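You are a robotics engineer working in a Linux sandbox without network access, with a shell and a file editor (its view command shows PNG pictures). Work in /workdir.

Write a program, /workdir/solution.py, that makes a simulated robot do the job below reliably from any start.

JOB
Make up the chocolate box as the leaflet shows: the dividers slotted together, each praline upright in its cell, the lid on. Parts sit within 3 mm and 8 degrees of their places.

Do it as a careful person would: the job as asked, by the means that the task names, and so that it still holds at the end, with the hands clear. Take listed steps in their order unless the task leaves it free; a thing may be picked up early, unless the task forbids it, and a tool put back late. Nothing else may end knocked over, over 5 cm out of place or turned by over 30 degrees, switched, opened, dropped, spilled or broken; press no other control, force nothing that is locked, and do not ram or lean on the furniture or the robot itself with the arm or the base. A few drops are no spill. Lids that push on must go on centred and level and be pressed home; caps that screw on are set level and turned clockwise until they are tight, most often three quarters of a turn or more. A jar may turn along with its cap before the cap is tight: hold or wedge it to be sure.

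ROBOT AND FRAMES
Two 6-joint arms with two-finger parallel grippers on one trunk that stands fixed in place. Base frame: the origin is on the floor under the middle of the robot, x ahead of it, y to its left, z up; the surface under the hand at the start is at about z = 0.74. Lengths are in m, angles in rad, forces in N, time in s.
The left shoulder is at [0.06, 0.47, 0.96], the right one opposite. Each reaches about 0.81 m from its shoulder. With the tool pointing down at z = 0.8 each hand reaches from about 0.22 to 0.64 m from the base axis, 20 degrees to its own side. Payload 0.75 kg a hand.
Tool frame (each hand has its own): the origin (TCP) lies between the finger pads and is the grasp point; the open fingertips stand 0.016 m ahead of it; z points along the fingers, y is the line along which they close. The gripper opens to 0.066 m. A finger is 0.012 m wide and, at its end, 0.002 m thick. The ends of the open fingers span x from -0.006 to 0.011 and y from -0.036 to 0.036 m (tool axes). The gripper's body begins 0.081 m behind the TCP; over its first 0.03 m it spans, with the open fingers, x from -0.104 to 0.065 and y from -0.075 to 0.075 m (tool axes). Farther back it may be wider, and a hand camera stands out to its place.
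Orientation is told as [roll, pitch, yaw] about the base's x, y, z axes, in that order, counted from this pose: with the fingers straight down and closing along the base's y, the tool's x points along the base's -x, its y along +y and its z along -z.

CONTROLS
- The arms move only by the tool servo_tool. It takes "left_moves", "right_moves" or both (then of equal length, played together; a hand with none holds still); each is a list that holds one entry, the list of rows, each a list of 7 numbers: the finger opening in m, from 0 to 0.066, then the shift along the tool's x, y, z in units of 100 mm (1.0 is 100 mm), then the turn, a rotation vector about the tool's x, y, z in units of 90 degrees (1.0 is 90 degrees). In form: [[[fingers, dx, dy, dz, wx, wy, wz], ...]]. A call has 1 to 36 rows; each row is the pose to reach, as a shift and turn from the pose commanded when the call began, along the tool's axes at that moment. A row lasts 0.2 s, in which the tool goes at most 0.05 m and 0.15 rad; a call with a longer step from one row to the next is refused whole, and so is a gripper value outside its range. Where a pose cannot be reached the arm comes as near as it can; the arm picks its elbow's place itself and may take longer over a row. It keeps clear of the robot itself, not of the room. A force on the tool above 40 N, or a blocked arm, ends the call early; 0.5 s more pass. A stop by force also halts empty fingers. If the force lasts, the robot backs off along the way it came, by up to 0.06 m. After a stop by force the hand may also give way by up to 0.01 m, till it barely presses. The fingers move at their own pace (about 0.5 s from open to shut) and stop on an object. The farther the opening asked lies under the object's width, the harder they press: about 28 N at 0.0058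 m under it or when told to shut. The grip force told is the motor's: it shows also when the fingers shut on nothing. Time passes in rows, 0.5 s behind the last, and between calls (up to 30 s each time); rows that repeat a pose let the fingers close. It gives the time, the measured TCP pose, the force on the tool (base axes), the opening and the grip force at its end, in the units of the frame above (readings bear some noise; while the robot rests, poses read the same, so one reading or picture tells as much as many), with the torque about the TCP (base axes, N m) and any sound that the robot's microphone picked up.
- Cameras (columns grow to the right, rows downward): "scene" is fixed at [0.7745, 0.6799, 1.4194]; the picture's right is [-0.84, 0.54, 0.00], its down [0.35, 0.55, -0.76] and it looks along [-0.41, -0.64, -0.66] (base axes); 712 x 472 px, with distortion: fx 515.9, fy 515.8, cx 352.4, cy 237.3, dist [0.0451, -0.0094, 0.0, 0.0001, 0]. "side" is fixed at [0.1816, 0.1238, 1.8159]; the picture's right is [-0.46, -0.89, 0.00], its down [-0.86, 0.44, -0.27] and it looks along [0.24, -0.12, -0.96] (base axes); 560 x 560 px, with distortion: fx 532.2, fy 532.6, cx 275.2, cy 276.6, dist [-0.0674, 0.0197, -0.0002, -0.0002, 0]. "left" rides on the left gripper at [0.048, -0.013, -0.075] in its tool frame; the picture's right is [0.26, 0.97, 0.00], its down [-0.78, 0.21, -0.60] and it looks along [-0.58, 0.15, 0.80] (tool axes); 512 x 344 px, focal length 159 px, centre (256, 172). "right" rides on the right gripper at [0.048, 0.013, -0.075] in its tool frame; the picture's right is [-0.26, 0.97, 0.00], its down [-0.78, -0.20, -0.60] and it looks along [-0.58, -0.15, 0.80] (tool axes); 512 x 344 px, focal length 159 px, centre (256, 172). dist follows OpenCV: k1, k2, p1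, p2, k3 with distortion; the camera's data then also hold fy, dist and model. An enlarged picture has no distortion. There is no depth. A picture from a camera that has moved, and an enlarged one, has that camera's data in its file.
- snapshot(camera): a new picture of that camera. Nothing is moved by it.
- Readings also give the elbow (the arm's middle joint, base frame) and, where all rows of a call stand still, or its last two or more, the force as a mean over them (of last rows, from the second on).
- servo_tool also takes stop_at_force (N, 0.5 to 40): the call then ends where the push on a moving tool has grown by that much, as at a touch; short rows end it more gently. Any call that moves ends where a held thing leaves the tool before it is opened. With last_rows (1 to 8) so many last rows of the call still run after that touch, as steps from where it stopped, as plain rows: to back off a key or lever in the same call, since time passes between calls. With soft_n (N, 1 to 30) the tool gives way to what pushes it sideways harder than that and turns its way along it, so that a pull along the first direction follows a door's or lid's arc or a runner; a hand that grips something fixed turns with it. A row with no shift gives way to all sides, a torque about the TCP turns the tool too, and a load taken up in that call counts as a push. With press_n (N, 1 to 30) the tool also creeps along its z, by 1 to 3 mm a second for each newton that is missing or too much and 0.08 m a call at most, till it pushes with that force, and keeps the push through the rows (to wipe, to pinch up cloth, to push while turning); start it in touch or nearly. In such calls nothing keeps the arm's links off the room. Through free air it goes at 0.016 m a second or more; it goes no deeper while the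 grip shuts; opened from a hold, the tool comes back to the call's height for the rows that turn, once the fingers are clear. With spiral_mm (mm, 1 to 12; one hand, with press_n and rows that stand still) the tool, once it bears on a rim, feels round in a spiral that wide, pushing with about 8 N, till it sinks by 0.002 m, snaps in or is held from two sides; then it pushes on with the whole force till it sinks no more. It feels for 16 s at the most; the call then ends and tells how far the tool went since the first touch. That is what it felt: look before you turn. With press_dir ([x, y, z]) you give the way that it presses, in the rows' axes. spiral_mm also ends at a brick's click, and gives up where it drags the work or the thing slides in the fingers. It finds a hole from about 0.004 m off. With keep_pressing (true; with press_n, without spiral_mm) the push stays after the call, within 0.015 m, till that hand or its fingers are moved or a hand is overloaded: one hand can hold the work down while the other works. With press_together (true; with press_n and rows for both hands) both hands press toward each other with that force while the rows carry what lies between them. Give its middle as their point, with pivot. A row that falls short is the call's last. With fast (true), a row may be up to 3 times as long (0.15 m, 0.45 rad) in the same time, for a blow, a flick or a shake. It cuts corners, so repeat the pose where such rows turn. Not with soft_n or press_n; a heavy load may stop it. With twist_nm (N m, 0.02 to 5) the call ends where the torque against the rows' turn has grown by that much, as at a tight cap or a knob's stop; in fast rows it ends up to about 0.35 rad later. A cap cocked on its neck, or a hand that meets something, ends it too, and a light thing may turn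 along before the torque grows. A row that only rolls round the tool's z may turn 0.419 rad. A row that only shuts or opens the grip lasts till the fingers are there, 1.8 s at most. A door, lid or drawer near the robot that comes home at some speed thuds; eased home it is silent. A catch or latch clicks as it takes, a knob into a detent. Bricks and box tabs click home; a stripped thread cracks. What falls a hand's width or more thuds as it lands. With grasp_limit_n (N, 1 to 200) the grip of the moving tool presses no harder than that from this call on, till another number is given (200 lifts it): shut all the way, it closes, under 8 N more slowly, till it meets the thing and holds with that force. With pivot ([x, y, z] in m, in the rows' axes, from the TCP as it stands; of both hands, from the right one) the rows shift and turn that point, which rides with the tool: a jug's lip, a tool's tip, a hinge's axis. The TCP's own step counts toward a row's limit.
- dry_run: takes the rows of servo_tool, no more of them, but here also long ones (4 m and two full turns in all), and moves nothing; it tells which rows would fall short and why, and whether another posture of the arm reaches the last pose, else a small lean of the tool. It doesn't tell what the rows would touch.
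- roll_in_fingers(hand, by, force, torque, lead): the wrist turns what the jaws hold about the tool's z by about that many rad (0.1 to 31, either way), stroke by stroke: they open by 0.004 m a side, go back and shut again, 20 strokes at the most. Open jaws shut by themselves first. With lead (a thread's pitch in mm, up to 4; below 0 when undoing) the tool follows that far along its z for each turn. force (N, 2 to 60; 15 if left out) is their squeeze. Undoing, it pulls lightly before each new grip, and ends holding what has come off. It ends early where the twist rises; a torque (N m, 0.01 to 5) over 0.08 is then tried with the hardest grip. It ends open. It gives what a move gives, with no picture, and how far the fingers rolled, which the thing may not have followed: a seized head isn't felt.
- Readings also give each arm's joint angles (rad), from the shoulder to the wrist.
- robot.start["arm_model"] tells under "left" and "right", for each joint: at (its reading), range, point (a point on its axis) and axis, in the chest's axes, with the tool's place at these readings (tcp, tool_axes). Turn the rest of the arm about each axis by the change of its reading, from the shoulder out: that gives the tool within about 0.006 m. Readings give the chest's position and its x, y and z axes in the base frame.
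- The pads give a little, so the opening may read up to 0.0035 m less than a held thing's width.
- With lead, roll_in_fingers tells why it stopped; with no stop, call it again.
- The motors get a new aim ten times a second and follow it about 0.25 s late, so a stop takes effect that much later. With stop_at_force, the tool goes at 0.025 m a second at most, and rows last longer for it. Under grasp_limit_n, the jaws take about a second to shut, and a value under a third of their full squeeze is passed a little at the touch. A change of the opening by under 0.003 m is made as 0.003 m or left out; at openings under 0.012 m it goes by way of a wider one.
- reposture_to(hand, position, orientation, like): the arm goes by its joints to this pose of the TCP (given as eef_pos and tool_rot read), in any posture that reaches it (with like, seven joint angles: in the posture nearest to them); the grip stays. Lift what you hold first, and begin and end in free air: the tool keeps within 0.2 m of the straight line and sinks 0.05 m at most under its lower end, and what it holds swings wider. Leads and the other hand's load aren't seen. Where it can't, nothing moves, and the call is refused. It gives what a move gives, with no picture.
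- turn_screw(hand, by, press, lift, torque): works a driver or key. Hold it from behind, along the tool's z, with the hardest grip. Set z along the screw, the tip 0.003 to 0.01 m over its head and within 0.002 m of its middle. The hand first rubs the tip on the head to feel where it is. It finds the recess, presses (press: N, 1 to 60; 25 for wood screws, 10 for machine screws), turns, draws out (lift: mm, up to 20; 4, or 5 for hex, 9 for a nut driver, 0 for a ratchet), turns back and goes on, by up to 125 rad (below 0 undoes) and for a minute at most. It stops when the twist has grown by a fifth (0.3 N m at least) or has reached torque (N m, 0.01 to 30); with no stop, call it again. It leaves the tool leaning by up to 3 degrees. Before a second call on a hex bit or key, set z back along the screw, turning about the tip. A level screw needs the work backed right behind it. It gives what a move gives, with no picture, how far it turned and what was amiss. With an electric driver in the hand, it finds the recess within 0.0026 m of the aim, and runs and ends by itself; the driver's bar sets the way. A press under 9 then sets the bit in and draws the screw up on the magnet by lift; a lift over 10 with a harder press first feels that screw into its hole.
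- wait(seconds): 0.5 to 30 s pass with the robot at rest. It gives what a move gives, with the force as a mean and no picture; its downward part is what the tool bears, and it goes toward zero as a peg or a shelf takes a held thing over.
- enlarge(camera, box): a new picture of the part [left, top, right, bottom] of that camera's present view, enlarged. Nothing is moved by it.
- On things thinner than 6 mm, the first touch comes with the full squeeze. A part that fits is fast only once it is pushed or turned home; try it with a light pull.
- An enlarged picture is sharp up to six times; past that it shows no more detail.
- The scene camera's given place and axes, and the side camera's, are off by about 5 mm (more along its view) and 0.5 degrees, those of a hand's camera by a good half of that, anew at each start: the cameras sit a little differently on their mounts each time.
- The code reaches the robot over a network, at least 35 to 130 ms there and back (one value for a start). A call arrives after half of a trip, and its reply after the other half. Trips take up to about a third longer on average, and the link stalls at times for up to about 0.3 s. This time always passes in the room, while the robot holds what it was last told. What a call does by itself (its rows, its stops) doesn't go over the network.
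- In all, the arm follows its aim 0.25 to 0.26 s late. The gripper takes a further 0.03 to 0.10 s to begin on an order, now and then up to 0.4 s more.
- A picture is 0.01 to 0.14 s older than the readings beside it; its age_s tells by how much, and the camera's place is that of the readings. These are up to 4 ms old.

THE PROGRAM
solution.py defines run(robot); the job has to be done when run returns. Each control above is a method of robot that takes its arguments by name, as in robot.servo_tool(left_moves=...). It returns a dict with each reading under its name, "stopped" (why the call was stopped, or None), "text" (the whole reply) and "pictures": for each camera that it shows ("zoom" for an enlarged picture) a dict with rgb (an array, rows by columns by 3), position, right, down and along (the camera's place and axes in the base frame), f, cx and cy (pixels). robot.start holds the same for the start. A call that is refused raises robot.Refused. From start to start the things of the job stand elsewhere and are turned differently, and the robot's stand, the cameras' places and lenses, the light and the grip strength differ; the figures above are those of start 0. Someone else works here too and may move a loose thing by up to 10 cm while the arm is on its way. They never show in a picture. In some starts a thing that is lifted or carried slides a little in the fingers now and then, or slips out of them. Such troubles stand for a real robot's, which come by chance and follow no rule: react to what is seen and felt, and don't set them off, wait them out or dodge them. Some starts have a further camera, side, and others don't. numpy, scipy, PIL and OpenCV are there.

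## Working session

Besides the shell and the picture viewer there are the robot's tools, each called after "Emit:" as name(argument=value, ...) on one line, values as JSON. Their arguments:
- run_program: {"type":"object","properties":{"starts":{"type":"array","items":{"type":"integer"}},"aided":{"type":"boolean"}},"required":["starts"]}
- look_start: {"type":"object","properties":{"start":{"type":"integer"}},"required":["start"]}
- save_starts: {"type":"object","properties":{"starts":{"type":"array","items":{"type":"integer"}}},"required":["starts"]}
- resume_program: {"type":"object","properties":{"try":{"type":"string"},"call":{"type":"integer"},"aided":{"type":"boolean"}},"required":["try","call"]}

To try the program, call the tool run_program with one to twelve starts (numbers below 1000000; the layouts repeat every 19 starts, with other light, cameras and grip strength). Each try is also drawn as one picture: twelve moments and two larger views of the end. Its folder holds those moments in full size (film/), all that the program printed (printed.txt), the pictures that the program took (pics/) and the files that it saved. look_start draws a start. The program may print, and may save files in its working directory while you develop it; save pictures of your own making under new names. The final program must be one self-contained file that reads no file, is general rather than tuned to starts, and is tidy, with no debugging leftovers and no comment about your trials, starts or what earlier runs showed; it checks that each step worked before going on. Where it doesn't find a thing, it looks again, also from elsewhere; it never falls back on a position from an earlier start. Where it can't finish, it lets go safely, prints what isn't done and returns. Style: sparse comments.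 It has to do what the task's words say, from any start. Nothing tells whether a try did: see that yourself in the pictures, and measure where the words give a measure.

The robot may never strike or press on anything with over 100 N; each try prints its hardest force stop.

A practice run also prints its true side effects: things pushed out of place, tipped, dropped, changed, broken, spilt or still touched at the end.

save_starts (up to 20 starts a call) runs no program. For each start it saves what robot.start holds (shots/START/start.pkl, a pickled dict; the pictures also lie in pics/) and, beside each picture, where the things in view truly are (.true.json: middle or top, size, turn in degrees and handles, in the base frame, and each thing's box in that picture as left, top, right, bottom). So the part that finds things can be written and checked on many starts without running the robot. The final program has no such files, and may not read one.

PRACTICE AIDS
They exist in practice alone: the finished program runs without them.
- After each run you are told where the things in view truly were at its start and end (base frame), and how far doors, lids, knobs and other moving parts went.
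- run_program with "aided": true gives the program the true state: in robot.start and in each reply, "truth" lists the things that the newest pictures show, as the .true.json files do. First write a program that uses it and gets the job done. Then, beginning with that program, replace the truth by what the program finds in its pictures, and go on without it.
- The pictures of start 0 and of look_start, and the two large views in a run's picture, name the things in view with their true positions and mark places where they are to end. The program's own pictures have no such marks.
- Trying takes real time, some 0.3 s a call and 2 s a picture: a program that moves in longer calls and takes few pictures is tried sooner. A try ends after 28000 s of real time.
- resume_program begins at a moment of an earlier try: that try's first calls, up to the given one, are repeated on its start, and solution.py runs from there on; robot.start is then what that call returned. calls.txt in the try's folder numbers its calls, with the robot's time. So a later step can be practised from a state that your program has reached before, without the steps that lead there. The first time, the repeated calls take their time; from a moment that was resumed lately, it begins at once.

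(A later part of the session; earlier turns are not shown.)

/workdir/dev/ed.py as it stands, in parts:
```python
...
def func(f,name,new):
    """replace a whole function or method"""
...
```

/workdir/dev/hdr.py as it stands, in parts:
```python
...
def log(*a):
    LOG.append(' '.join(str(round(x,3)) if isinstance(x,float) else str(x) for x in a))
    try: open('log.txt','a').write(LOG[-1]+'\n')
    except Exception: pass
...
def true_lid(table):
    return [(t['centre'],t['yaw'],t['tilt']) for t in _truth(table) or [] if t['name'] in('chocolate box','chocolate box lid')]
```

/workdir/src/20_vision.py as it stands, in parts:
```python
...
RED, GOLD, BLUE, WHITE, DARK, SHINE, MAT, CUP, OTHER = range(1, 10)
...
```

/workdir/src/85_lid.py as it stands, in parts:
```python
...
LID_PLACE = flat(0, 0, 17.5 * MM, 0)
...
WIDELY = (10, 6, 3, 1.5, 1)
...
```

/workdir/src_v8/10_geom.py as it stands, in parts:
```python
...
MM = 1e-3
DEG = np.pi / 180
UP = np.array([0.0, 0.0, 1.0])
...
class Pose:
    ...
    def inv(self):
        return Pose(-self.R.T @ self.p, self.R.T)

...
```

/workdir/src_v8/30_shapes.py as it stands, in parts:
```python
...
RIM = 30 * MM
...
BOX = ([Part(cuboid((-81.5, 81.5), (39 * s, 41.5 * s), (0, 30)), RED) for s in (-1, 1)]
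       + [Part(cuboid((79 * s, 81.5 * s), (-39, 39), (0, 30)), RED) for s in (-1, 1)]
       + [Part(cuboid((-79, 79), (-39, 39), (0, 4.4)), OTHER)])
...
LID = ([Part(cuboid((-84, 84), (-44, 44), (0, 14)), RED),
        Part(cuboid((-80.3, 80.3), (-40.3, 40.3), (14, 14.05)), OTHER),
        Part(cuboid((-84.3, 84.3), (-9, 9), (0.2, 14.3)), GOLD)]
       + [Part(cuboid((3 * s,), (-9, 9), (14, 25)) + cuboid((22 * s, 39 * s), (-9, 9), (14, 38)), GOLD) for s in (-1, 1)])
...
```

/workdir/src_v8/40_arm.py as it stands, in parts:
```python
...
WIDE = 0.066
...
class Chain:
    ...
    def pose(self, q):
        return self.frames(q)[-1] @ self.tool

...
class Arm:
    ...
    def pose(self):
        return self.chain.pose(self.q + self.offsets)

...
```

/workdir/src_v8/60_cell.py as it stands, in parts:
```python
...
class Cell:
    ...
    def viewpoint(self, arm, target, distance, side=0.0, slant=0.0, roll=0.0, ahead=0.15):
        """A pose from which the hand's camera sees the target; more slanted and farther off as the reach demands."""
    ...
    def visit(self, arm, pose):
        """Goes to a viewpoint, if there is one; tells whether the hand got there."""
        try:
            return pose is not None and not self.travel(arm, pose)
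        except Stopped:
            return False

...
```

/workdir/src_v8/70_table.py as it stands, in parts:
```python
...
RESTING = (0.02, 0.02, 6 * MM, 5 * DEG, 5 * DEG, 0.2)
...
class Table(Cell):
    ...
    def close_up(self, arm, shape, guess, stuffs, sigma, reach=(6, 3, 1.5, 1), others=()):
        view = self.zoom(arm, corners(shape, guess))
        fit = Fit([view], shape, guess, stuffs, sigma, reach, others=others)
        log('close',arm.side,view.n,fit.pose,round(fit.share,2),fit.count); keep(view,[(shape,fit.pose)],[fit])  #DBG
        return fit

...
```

```bash
cd /workdir && grep -h "^LID" runs/03[0-9]_*/log.txt | awk '{print $(NF>0?NF:1)}' | sort | uniq -c | sort -rn | head -5; for d in runs/0[23][0-9]_*; do [ -f $d/log.txt ] && awk -v d=$d '/^STEP/{s=$0} /^STOP/{print d, "|", substr(s,6,16), "|", substr($0,1,170)}' $d/log.txt; done | sed 's#runs/##' | cut -c1-220
```

```text
     37 0)]
     23 []
020_start19 | the pralines | STOP right stopped in row 9 (right hand): the held thing left the tool; the commanded pose is now the measured one [2.3 3.3 1.1] 449.3 <[ 435.8 -117.4  821.3] [-34.4 156.
020_start19 | the pralines | STOP right stopped in row 2 (right hand): the held thing left the tool; the commanded pose is now the measured one [4.1 8.3 0.6] 572.4 <[331.  -26.3 784.1] [ 65.9 152.4  
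020_start19 | the pralines | STOP right stopped in row 2 (right hand): the held thing left the tool; the commanded pose is now the measured one [ 4.6 10.  -0.3] 586.2 <[330.8 -27.5 784.2] [ 66.1 152.
020_start19 | the pralines | STOP right stopped in row 2 (right hand): the held thing left the tool; the commanded pose is now the measured one [-3.3 -4.4  7.3] 623.4 <[327.6 -33.6 781.1] [ 74.6 148.
020_start19 | the pralines | STOP right stopped in row 2 (right hand): the held thing left the tool; the commanded pose is now the measured one [ 5.2 11.7  2.9] 643.5 <[330.1 -35.1 781.4] [ 67.3 151.
020_start19 | the pralines | STOP right stopped in row 2 (right hand): the held thing left the tool; the commanded pose is now the measured one [5.3 9.6 1.6] 657.5 <[330.9 -36.1 781.5] [ 67.1 151.8  
020_start19 | the pralines | STOP right stopped in row 2 (right hand): the held thing left the tool; the commanded pose is now the measured one [ 4.1 10.  -0.6] 674.4 <[330.  -33.9 782.4] [ 65.5 147.
020_start19 | the pralines | STOP right stopped in row 2 (right hand): the held thing left the tool; the commanded pose is now the measured one [0.1 1.  0.4] 685.6 <[332.5 -36.2 784.9] [ 65.  147.7 -
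020_start19 | the pralines | STOP right stopped in row 2 (right hand): the held thing left the tool; the commanded pose is now the measured one [ 3.8  9.8 -0.5] 696.3 <[330.2 -35.2 782.8] [ 64.6 147.
020_start19 | the pralines | STOP right stopped in row 2 (right hand): the held thing left the tool; the commanded pose is now the measured one [3.  6.8 1. ] 715.0 <[331.8 -35.5 783.5] [ 65.1 147.6 -
020_start19 | the pralines | STOP right stopped in row 1 (right hand): the held thing left the tool; the commanded pose is now the measured one [-0.7 -1.8  0.8] 841.6 <[347.9 -68.3 779.9] [ 45.7 138.
020_start19 | the pralines | STOP right stopped in row 3 (right hand): the held thing left the tool; the commanded pose is now the measured one [0.2 0.2 0.9] 905.5 <[348.6 -84.3 782.9] [ 45.4 139.1 -
020_start19 | the pralines | STOP right stopped in row 3 (right hand): the held thing left the tool; the commanded pose is now the measured one [-2.5 -8.   0.7] 958.8 <[350.8 -91.8 785.2] [ 55.4 135.
020_start19 | the pralines | STOP right stopped in row 3 (right hand): the held thing left the tool; the commanded pose is now the measured one [-2.6 -6.7 -0.1] 999.8 <[ 358.2 -106.3  781.4] [ 55.2 1
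020_start45 | bringing the box | STOP right None [ 7.7 -1.9 -1.5] 193.7 <[ 228.8 -533.7  843.2] [ 73.4 149.9 -18.2]>
020_start48 | the pralines | STOP right stopped in row 1 (right hand): the held thing left the tool; the commanded pose is now the measured one [ 4.5  6.8 -0.5] 707.9 <[326.7 -28.6 782.5] [-75.5 153.
020_start48 | the pralines | STOP right stopped in row 2 (right hand): the held thing left the tool; the commanded pose is now the measured one [3.7 7.3 0.3] 819.3 <[285.6  88.3 785.5] [-149.1   84.8
020_start48 | the pralines | STOP right stopped in row 2 (right hand): the held thing left the tool; the commanded pose is now the measured one [-1.7 -4.5 -0.2] 836.8 <[287.2  90.5 784.3] [-127.1  11
020_start48 | the pralines | STOP right stopped in row 2 (right hand): the held thing left the tool; the commanded pose is now the measured one [-1.9 -4.9 -0.5] 852.2 <[286.1  87.9 783.3] [-119.9  11
022_start19 | the pralines 420 | STOP right stopped in row 4 (right hand): the held thing left the tool; the commanded pose is now the measured one [ 0.3  0.5 -1.2] 528.7 <[ 512.9 -338.9  802.9] [-23.3 1
022_start46 | bringing the box | STOP left stopped in row 9 (left hand): the held thing left the tool; the commanded pose is now the measured one [ 5.4 -5.6  0.7] 259.8 <[379.5  61.6 789.9] [ 79.5 155.4 
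022_start47 | the pralines 440 | STOP right stopped in row 4 (right hand): the held thing left the tool; the commanded pose is now the measured one [-2.9 -3.7 -0.6] 591.8 <[289.9 -84.5 799.3] [-107.6  13
022_start50 | the pralines 398 | STOP right stopped in row 4 (right hand): the held thing left the tool; the commanded pose is now the measured one [ 3.3  1.3 -0.7] 513.5 <[ 538.6 -240.6  801.8] [-39.8 1
022_start50 | the pralines 398 | STOP right stopped in row 4 (right hand): the held thing left the tool; the commanded pose is now the measured one [ 4.6  1.4 -0.2] 535.7 <[ 534.2 -242.   794.3] [-40.3 1
022_start50 | the pralines 398 | STOP right stopped in row 4 (right hand): the held thing left the tool; the commanded pose is now the measured one [ 3.7  1.7 -0.6] 558.4 <[ 536.2 -241.8  795.8] [-40.9 1
022_start50 | the pralines 398 | STOP right stopped in row 4 (right hand): the held thing left the tool; the commanded pose is now the measured one [3.7 3.3 1.1] 809.7 <[525.7 -91.9 805.1] [-62.4 153.5  
022_start52 | the pralines 433 | STOP right stopped in row 4 (right hand): the held thing left the tool; the commanded pose is now the measured one [ 1.5  0.2 -0.7] 553.1 <[ 456.8 -398.   803.5] [-24.  1
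022_start52 | the pralines 433 | STOP right stopped in row 1 (right hand): the held thing left the tool; the commanded pose is now the measured one [4.5 1.5 0. ] 587.2 <[ 535.  -365.8  783.2] [-23.4 177.
022_start52 | the pralines 433 | STOP right stopped in row 4 (right hand): the held thing left the tool; the commanded pose is now the measured one [ 7.8  3.7 -0.4] 688.1 <[ 574.1 -220.3  803.4] [-45.3 1
022_start52 | the pralines 433 | STOP right stopped in row 4 (right hand): the held thing left the tool; the commanded pose is now the measured one [7.9 3.7 1.2] 711.6 <[ 574.  -220.7  801.8] [-45.1 169.
022_start52 | the pralines 433 | STOP right stopped in row 3 (right hand): the held thing left the tool; the commanded pose is now the measured one [-1.  -0.2  0. ] 864.1 <[ 483.1 -560.3  796.4] [ 24.1 1
022_start52 | the pralines 433 | STOP right stopped in row 4 (right hand): the held thing left the tool; the commanded pose is now the measured one [-1.2  1.  -1.1] 885.6 <[ 486.5 -559.9  798.1] [ 23.8 1
022_start52 | the pralines 433 | STOP right stopped in row 4 (right hand): the held thing left the tool; the commanded pose is now the measured one [-2.9  0.  -0.1] 906.4 <[ 484.5 -558.   795.3] [ 23.2 1
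022_start52 | the pralines 433 | STOP right stopped in row 3 (right hand): the held thing left the tool; the commanded pose is now the measured one [ 6.4 -1.1 -0.5] 928.1 <[ 487.  -556.9  797.4] [ 23.  1
022_start52 | the pralines 433 | STOP right stopped in row 4 (right hand): the held thing left the tool; the commanded pose is now the measured one [ 2.6 -1.2  0.8] 949.0 <[ 484.3 -556.6  794.7] [ -24.  
022_start52 | the pralines 433 | STOP right stopped in row 4 (right hand): the held thing left the tool; the commanded pose is now the measured one [ 3.8 -0.7  0.5] 969.7 <[ 487.2 -555.   795.5] [ 23.4 1
022_start52 | the pralines 433 | STOP right stopped in row 4 (right hand): the held thing left the tool; the commanded pose is now the measured one [-1.3  0.1 -0.7] 1013.9 <[ 484.3 -557.1  796.8] [ -23.5
022_start52 | the pralines 433 | STOP right stopped in row 4 (right hand): the held thing left the tool; the commanded pose is now the measured one [-1.4  0.3 -0.1] 1057.9 <[ 487.7 -557.7  796.6] [ 23.5 
022_start56 | the pralines 413 | STOP right stopped in row 4 (right hand): the held thing left the tool; the commanded pose is now the measured one [ 4.7  4.8 -0.5] 712.8 <[439.5   7.2 791.9] [-81.4 140.
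024_start58 | the pralines 423 | STOP right stopped in row 4 (right hand): the held thing left the tool; the commanded pose is now the measured one [-3.5 -0.3 -0.1] 593.7 <[ 550.  -423.   804.7] [  0.7 1
024_start68 | short divider 3  | STOP left None [ 1.8 -2.   4.1] 446.1 <[223.1 122.1 827.3] [155.7  89.2  -0.2]>
024_start68 | short divider 3  | STOP left None [ 1.6 -2.5  3.8] 449.6 <[221.2 123.4 833. ] [-156.   -89.3    0.1]>
024_start68 | short divider 3  | STOP left None [ 1.2 -2.1  4.4] 453.4 <[221.6 124.2 827.6] [-155.8  -89.7    0.1]>
024_start68 | short divider 3  | STOP left None [ 2.1 -2.   4.8] 457.0 <[221.2 124.6 832. ] [-155.5  -89.7    0. ]>
024_start68 | short divider 3  | STOP left None [ 0.6 -1.8  3.8] 460.8 <[222.3 122.3 825.5] [-155.9  -89.7    0.1]>
024_start68 | short divider 3  | STOP left None [ 1.6 -2.5  4.9] 464.3 <[222.7 123.1 826.4] [-155.8  -89.8   -0. ]>
024_start68 | short divider 3  | STOP left None [ 1.3 -2.2  3.6] 467.9 <[222.5 123.6 829.1] [-155.6  -89.7    0.1]>
024_start68 | short divider 3  | STOP left None [ 0.3 -2.3  4.2] 471.4 <[220.5 123.8 833.4] [-155.2  -89.4    0. ]>
024_start68 | short divider 3  | STOP left None [ 1.4 -1.7  5.1] 475.2 <[222.1 124.3 826.4] [-155.5  -89.8   -0.1]>
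024_start68 | short divider 3  | STOP left None [ 0.4 -1.4  4.6] 478.8 <[223.2 124.1 823.8] [-155.4  -89.7   -0. ]>
024_start68 | short divider 3  | STOP left None [ 1.3 -2.2  4.2] 482.3 <[222.  125.6 830.5] [-155.5  -89.8   -0.1]>
024_start68 | short divider 3  | STOP left None [ 2.1 -3.5  3.9] 486.1 <[221.8 125.8 830.2] [-155.6  -89.6   -0.1]>
024_start68 | short divider 3  | STOP left None [ 2.2 -2.2  4.7] 489.9 <[221.8 125.8 830.4] [-155.4  -89.4   -0.1]>
024_start68 | short divider 3  | STOP left None [ 1.4 -2.5  4.8] 493.6 <[220.9 123.2 829.5] [-155.5  -89.5   -0.1]>
025_start68 | short divider 3  | STOP left stopped in row 2 (left hand): the held thing left the tool; the commanded pose is now the measured one [-1.8  1.9 -0.2] 469.0 <[275.1  94.3 786.6] [156.2  89.  
025_start83 | the pralines 452 | STOP right stopped in row 16 (right hand): the held thing left the tool; the commanded pose is now the measured one [-1.4 -4.8  0. ] 473.5 <[314.5 112.2 818.3] [-99.9 129
025_start83 | the pralines 452 | STOP right stopped in row 1 (right hand): the held thing left the tool; the commanded pose is now the measured one [-3.1 -4.2  0.9] 916.6 <[387.3  71.1 780.6] [-80.9 139.
025_start83 | the pralines 452 | STOP right stopped in row 4 (right hand): the held thing left the tool; the commanded pose is now the measured one [ 3.8  5.3 -0.5] 918.3 <[385.8  67.3 789.9] [-81.5 140.
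025_start83 | the pralines 452 | STOP right stopped in row 11 (right hand): the held thing left the tool; the commanded pose is now the measured one [-10.4  -6.3   2.4] 994.0 <[ 561.4 -181.8  765.1] [-77
026_start83 | cycle 16 998.1 | STOP left stopped in row 2 (left hand): the held thing left the tool; the commanded pose is now the measured one [ 6.2 -7.5  1. ] 1008.8 <[402.3  34.7 837.2] [154.6  91.7
027_start86 | the pralines 539 | STOP right stopped in row 4 (right hand): the held thing left the tool; the commanded pose is now the measured one [-1.8 -1.3 -0.2] 877.2 <[ 571.4 -183.4  805.1] [-45.3 1
027_start90 | the pralines 468 | STOP right stopped in row 4 (right hand): the held thing left the tool; the commanded pose is now the measured one [4.4 0.2 0.4] 753.0 <[ 483.6 -560.   793.9] [ 23.  178.
027_start94 | the pralines 447 | STOP right stopped in row 2 (right hand): the held thing left the tool; the commanded pose is now the measured one [-1.7 -1.3  0.2] 673.2 <[467.  -29.4 785.4] [-63.6 153.
028_start94 | the pralines 417 | STOP right stopped in row 4 (right hand): the held thing left the tool; the commanded pose is now the measured one [-4.2 -4.3 -0.7] 745.5 <[439.6   7.9 799. ] [-82.4 140.
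028_start95 | bringing the box | STOP left stopped in row 5 (left hand): the held thing left the tool; the commanded pose is now the measured one [ 2.6 -4.3 -0.3] 221.4 <[374.6  43.5 789.1] [136.8 105.1 
030_start102 | the pralines 461 | STOP right stopped in row 9 (right hand): the held thing left the tool; the commanded pose is now the measured one [ 3.9  3.2 -0.3] 613.5 <[ 559.3 -183.6  763.9] [-77.3 1
030_start103 | the pralines 461 | STOP right stopped in row 9 (right hand): the held thing left the tool; the commanded pose is now the measured one [-0.2 -0.2 -0.4] 594.5 <[465.1 -47.  822.6] [-84.3 149.
030_start103 | the pralines 461 | STOP right stopped in row 3 (right hand): the held thing left the tool; the commanded pose is now the measured one [-2.4 -4.  -0.2] 643.9 <[324.9 -97.7 800.9] [-85.9 147.
030_start107 | checking the fil | STOP left stopped in row 1 (left hand): the held thing left the tool; the commanded pose is now the measured one [-1.1  1.2  2.5] 829.0 <[295.4  76.9 782.9] [109.4 142.  
031_start109 | checking the fil | STOP left stopped in row 1 (left hand): the held thing left the tool; the commanded pose is now the measured one [ 0.6 -1.6  1.5] 846.0 <[279.5  22.9 778.2] [166.8  67.3 
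031_start112 | checking the fil | STOP left stopped in row 2 (left hand): the held thing left the tool; the commanded pose is now the measured one [ 6.3 -9.2 -0.7] 736.5 <[316.6  16.3 774.9] [ 35.2 176.  
031_start112 | checking the fil | STOP left stopped in row 1 (left hand): the held thing left the tool; the commanded pose is now the measured one [ 1.1 -2.7  0.1] 788.9 <[334.3 -15.4 777.7] [ -36.  -176.
032_start113 | the pralines 459 | STOP right stopped in row 5 (right hand): the held thing left the tool; the commanded pose is now the measured one [8.1 7.7 1.4] 548.8 <[526.3 -26.3 821.9] [-59.6 144.2  
033_start115 | the pralines 451 | STOP right stopped in row 10 (right hand): the held thing left the tool; the commanded pose is now the measured one [1.6 1.6 0.2] 530.5 <[427.9 -72.  823.8] [-56.4 160.9 
033_start115 | the pralines 451 | STOP right stopped in row 4 (right hand): the held thing left the tool; the commanded pose is now the measured one [ 6.6  4.5 -0.3] 696.5 <[ 485.7 -141.3  797.2] [-68.5 1
033_start115 | checking the fil | STOP left stopped in row 2 (left hand): the held thing left the tool; the commanded pose is now the measured one [-2.9  4.1 -0.9] 758.1 <[379.5 100.6 779.2] [-129.5 -124.
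033_start115 | checking the fil | STOP left stopped in row 1 (left hand): the held thing left the tool; the commanded pose is now the measured one [ 3.  -2.7 -0.1] 787.9 <[379.9 100.1 778. ] [129.6 124.4 
033_start115 | checking the fil | STOP left stopped in row 1 (left hand): the held thing left the tool; the commanded pose is now the measured one [ 7.6 -9.4  0.1] 818.9 <[378.9  19.2 781.7] [  4.5 179.7 
033_start116 | checking the fil | STOP left stopped in row 2 (left hand): the held thing left the tool; the commanded pose is now the measured one [-3.2  4.4  1.7] 821.2 <[325.3  91.1 779.9] [128.1 125.9 
033_start116 | checking the fil | STOP left stopped in row 2 (left hand): the held thing left the tool; the commanded pose is now the measured one [ 2.5 -2.7  0.8] 849.6 <[324.9  90.5 777.1] [128.1 126.  
033_start116 | checking the fil | STOP left stopped in row 1 (left hand): the held thing left the tool; the commanded pose is now the measured one [-1.5  1.8 -0.8] 878.9 <[325.   90.7 778.3] [-128.4 -126.
033_start117 | the pralines 457 | STOP right stopped in row 3 (right hand): the held thing left the tool; the commanded pose is now the measured one [-3.3  0.5  0. ] 818.6 <[ 488.  -413.9  792.4] [  0.7 1
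033_start117 | checking the fil | STOP left stopped in row 1 (left hand): the held thing left the tool; the commanded pose is now the measured one [-0.7  1.7 -0.3] 888.9 <[321.7 111.  778.7] [ 46.9 173.5 
033_start117 | checking the fil | STOP left stopped in row 1 (left hand): the held thing left the tool; the commanded pose is now the measured one [-1.2  1.5  0.7] 916.5 <[321.  113.9 781.1] [ 46.9 173.5 
033_start117 | checking the fil | STOP left stopped in row 1 (left hand): the held thing left the tool; the commanded pose is now the measured one [-1.4  1.8 -0.2] 943.8 <[323.7 111.6 780.3] [ 46.3 173.5 
033_start118 | checking the fil | STOP left stopped in row 1 (left hand): the held thing left the tool; the commanded pose is now the measured one [-1.   2.1  0.6] 722.9 <[334.3 138.2 777.7] [ 51.2 172.5 
033_start118 | checking the fil | STOP left stopped in row 2 (left hand): the held thing left the tool; the commanded pose is now the measured one [-0.8  0.8 -0.2] 752.6 <[364.9 118.1 779. ] [157.7  86.  
033_start118 | checking the fil | STOP left stopped in row 1 (left hand): the held thing left the tool; the commanded pose is now the measured one [ 4.5 -6.1  1.8] 778.8 <[367.6 116.5 778.2] [157.9  86.3 
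033_start119 | the pralines 421 | STOP right stopped in row 4 (right hand): the held thing left the tool; the commanded pose is now the measured one [6.7 3.7 0.9] 511.9 <[ 571.3 -169.7  805.5] [-44.1 163.
033_start119 | checking the fil | STOP left stopped in row 1 (left hand): the held thing left the tool; the commanded pose is now the measured one [-1.1  2.   1. ] 781.4 <[337.5  49.3 779.8] [  -2.3 -179.
033_start119 | checking the fil | STOP left stopped in row 2 (left hand): the held thing left the tool; the commanded pose is now the measured one [ 5.1 -7.3  2.1] 824.4 <[332.7  47.4 779.7] [  3.4 179.8 
033_start119 | checking the fil | STOP left stopped in row 2 (left hand): the held thing left the tool; the commanded pose is now the measured one [ 5.1 -7.3  1.3] 876.8 <[327.5   1.5 779.7] [129.  124.4 
033_start120 | the pralines 464 | STOP right stopped in row 8 (right hand): the held thing left the tool; the commanded pose is now the measured one [-2.7 -1.4 -0.5] 731.6 <[ 533.6 -130.2  820.8] [-54.5 1
033_start120 | checking the fil | STOP left stopped in row 1 (left hand): the held thing left the tool; the commanded pose is now the measured one [-1.3  1.7  0.2] 869.0 <[359.6 129.4 778.6] [ 48.7 172.9 
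033_start120 | checking the fil | STOP left stopped in row 1 (left hand): the held thing left the tool; the commanded pose is now the measured one [-1.2  0.5  1.4] 903.2 <[359.4 130.  777. ] [ 48.6 173.1 
033_start120 | checking the fil | STOP left stopped in row 2 (left hand): the held thing left the tool; the commanded pose is now the measured one [  8.1 -10.2   2.3] 959.4 <[428.8  88.8 778.2] [ 49.8 172
033_start121 | the pralines 479 | STOP right stopped in row 11 (right hand): the held thing left the tool; the commanded pose is now the measured one [-7.9 -7.6  1.9] 615.4 <[474.9 -78.3 764.7] [-97.  145
033_start121 | checking the fil | STOP left stopped in row 2 (left hand): the held thing left the tool; the commanded pose is now the measured one [-0.6  2.1 -1.1] 895.8 <[320.5 112.2 780. ] [ 47.4 173.4 
033_start121 | checking the fil | STOP left stopped in row 1 (left hand): the held thing left the tool; the commanded pose is now the measured one [-2.6  2.6 -0.5] 924.6 <[321.3 113.5 781.2] [ 47.5 173.2 
033_start121 | checking the fil | STOP left stopped in row 2 (left hand): the held thing left the tool; the commanded pose is now the measured one [-5.5  6.6  1.4] 951.1 <[354.7  91.5 780.1] [ 47.6 173.5 
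033_start122 | the pralines 460 | STOP right stopped in row 4 (right hand): the held thing left the tool; the commanded pose is now the measured one [-1.5  0.3  0.1] 710.2 <[ 481.4 -380.5  793.9] [-21.1 1
033_start122 | checking the fil | STOP left stopped in row 1 (left hand): the held thing left the tool; the commanded pose is now the measured one [ 0.7 -1.3 -0.6] 779.3 <[322.3 113.  781.2] [ -47.4 -173.
033_start122 | checking the fil | STOP left stopped in row 1 (left hand): the held thing left the tool; the commanded pose is now the measured one [ 1.8 -1.6  1. ] 807.5 <[320.2 114.7 778.7] [156.3  88.6 
033_start122 | checking the fil | STOP left stopped in row 1 (left hand): the held thing left the tool; the commanded pose is now the measured one [ 0.8 -1.6  1.1] 837.7 <[320.1 113.5 779.2] [156.1  88.7 
034_start115 | the pralines 435 | STOP right stopped in row 4 (right hand): the held thing left the tool; the commanded pose is now the measured one [0.  1.3 0.7] 560.5 <[ 484.7 -248.3  800.5] [-19.8 149.
034_start116 | the pralines 604 | STOP right stopped in row 10 (right hand): the held thing left the tool; the commanded pose is now the measured one [-1.9 -1.9 -1. ] 628.5 <[ 393.1 -137.5  836.6] [-48.3 
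034_start116 | the pralines 604 | STOP right stopped in row 8 (right hand): the held thing left the tool; the commanded pose is now the measured one [ 4.4  2.2 -0.3] 759.7 <[ 479.4 -136.8  821.8] [-75.  1
034_start117 | checking the fil | STOP left stopped in row 1 (left hand): the held thing left the tool; the commanded pose is now the measured one [ 3.  -4.3  1.1] 824.1 <[395.2  68.8 776.7] [-109.8 -142.
034_start117 | checking the fil | STOP left stopped in row 1 (left hand): the held thing left the tool; the commanded pose is now the measured one [-1.5  2.5  0.4] 971.8 <[378.1  33.8 778.6] [ 47.5 172.8 
034_start118 | checking the fil | STOP left stopped in row 1 (left hand): the held thing left the tool; the commanded pose is now the measured one [-0.5  1.7  0.2] 774.4 <[309.8 100.4 777.6] [156.1  89.2 
034_start120 | the pralines 472 | STOP right stopped in row 1 (right hand): the held thing left the tool; the commanded pose is now the measured one [-2.7 -5.6 -0.7] 509.1 <[353.2 119.6 787.4] [-93.4 121.
034_start121 | the pralines 447 | STOP right stopped in row 9 (right hand): the held thing left the tool; the commanded pose is now the measured one [ 2.7  1.7 -0.1] 595.1 <[ 563.1 -181.9  764.1] [-76.4 1
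035_start134 | the pralines 456 | STOP right stopped in row 1 (right hand): the held thing left the tool; the commanded pose is now the measured one [ -6.1 -10.8   1.7] 483.9 <[366.5 104.8 781.7] [-77.6 1
035_start134 | the pralines 456 | STOP right stopped in row 5 (right hand): the held thing left the tool; the commanded pose is now the measured one [ 0.4  0.2 -0.3] 558.3 <[ 352.5 -249.1  820.9] [-46.1 1
035_start134 | the pralines 456 | STOP right stopped in row 7 (right hand): the held thing left the tool; the commanded pose is now the measured one [-4.4 -5.   0.7] 801.1 <[374.8 -39.  815.3] [  68.2 -16
036_start132 | the pralines 589 | STOP left stopped in row 4 (left hand): the held thing left the tool; the commanded pose is now the measured one [ 1.6 -1.6 -1. ] 934.3 <[431.3 231.2 795.6] [ 45.  169.1 
037_start137 | the pralines 438 | STOP right stopped in row 5 (right hand): the held thing left the tool; the commanded pose is now the measured one [3.5 3.9 0.4] 645.8 <[481.7 -38.2 815.5] [-51.8 152.1  
037_start140 | the pralines 493 | STOP right stopped in row 13 (right hand): the held thing left the tool; the commanded pose is now the measured one [-6.8 -2.9  0.3] 664.3 <[ 532.  -271.3  764.8] [  71.7
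037_start141 | the pralines 512 | STOP right stopped in row 3 (right hand): the held thing left the tool; the commanded pose is now the measured one [2.4 0.5 0.8] 767.0 <[ 484.9 -377.4  793. ] [-22.2 168.
037_start142 | checking the fil | STOP left stopped in row 1 (left hand): the held thing left the tool; the commanded pose is now the measured one [-3.8  5.6 -0.2] 721.5 <[320.7   8.1 777.4] [ 70.9 165.3 
037_start145 | the pralines 450 | STOP right stopped in row 4 (right hand): the held thing left the tool; the commanded pose is now the measured one [6.1 4.7 0.9] 773.5 <[528.6 -91.8 805.7] [-63.6 152.7  
```

```bash
cd /workdir && grep -n -B22 -A22 "^STOP" runs/037_start142/log.txt | cut -c1-200 | grep -v "fit: hand\|watch"; grep -h "^LID" runs/03[0-9]_*/log.txt | sed 's/.*> //' | awk '{print $2}' | sort | uniq -c;  grep -h "^LID" runs/03[0-9]_*/log.txt | sed 's/.*> //' | awk '{print $1}' | sort | head -3
```

```text
315- SQUARE <[-0.6 -1.2  0.3] [-0.6 -0.  -0.6]> 
319- SQUARE <[-0.6 -0.6  0.1] [-0.6 -0.   0.4]> 
322- CELL 1 171 172 [ 60. -20.] [-0.83  0.05  0.03] 0.57 85 
323- CELL 2 171 172 [ 20. -20.] [-0.01  0.26  0.06] 0.37 50 
324- CELL 3 171 172 [-20. -20.] [ 1.87 -1.71 -0.05] 0.62 109 
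325- CELL 4 171 172 [-60. -20.] [-0.14 -1.19  0.12] 0.63 82 
326- CELL 3 171 172 [60. 20.] [ 0.29 -1.27 -0.03] 0.51 84 
327- CELL 4 171 172 [20. 20.] [ 0.71 -0.6  -0.02] 0.51 81 
328- CELL 2 171 172 [-20.  20.] [-0.54 -0.06 -0.09] 0.5 62 
329- CELL 1 171 172 [-60.  20.] [ 0.2  -0.44 -0.51] 0.68 107 
331-     trim 9 True [ 0.1 -0.6 -0.4  0.2] [-1.3 -1.3 -1. ] [ 2.1 -0.6  1.2]
332-  nudge at [ 1.74 -1.66 18.53] [0.46 0.42 0.43] 21.5 [ 2.6 -2.8 -1.7]
333-     trim 0 True [0.2 0.2 0.2 0.2] [0.2 0.2 0.2] [0.2 0.2 0.2]
334-  nudge at [ 1.43 -0.94  5.93] [-0.25  0.12 -0.17] 21.5 [0.4 0.1 3.8]
335-     trim 5 True [-0.1 -0.5  0.1  0.4] [-0.1 -1.6  0.1] [ 0.3 -0.5  0.7]
336-  nudge at [ 0.18 -0.53  6.03] [ 0.53  0.17 -0.07] 21.5 [-2.3  5.1 -1. ]
337:STOP left stopped in row 1 (left hand): the held thing left the tool; the commanded pose is now the measured one [-3.8  5.6 -0.2] 721.5 <[320.7   8.1 777.4] [ 70.9 165.3   0.7]>
338-anchor left [-0.  -0.  -0.2 -0.   0.2 -0. ] [[-0.1, -0.0, -0.0, 0.2, -0.2, -0.1], [-0.1, -0.3, 0.3, -0.0, -0.2, -0.1]] None
342- SQUARE <[-0.4 -1.2  0.2] [-1.  -0.1  1.8]> 
346- SQUARE <[-0.6 -1.4  0.2] [-1.1 -0.  -0.6]> 
350- SQUARE <[-0.6 -0.5  0.1] [-0.4  0.   0.3]> 
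353- CELL 1 180 181 [ 60. -20.] [-0.67 -0.19  0.1 ] 0.66 99 
354- CELL 2 180 181 [ 20. -20.] [0.07 0.16 0.04] 0.47 64 
355- CELL 3 180 181 [-20. -20.] [ 0.8  -0.94 -0.13] 0.62 109 
356- CELL 4 180 181 [-60. -20.] [-0.07 -1.17  0.05] 0.63 87 
357- CELL 3 180 181 [60. 20.] [ 0.22 -1.33  0.19] 0.52 86 
358- CELL 4 180 181 [20. 20.] [ 0.7 -0.6  0. ] 0.5 83 
359- CELL 2 180 181 [-20.  20.] [-0.41 -0.07 -0.12] 0.46 57 
     60 0.0
0.86
0.86
0.86
```

```bash
cd /workdir && cat > dev/e63.py <<'EOF'
from ed import *
func('85_lid.py','inspect','''
    def inspect(self):
        """Tells whether the lid lies level, right down on the box."""
        table, arm = self.table, self.arm
        arm.opening = WIDE
        table.visit(arm, table.viewpoint(arm, table.box.p + UP * RIM, 0.22, slant=0.3))
        home = table.box @ LID_PLACE
        lid = table.close_up(arm, LID, home, [RED], RESTING, WIDELY, [(BOX, table.box)])
        log('LID',home.inv@lid.pose,round(lid.share,2),true_lid(table))  #DBG
        self.on_box = lid.share > 0.5 and abs(lid.pose.p[2] - home.p[2]) < 3 * MM and lid.pose.tilt < 2.2 * DEG
        return self.on_box
''')
EOF
cd dev && PYTHONPATH=. python3 e63.py && cd .. && python3 build.py dev
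```

```text
2237 lines
```

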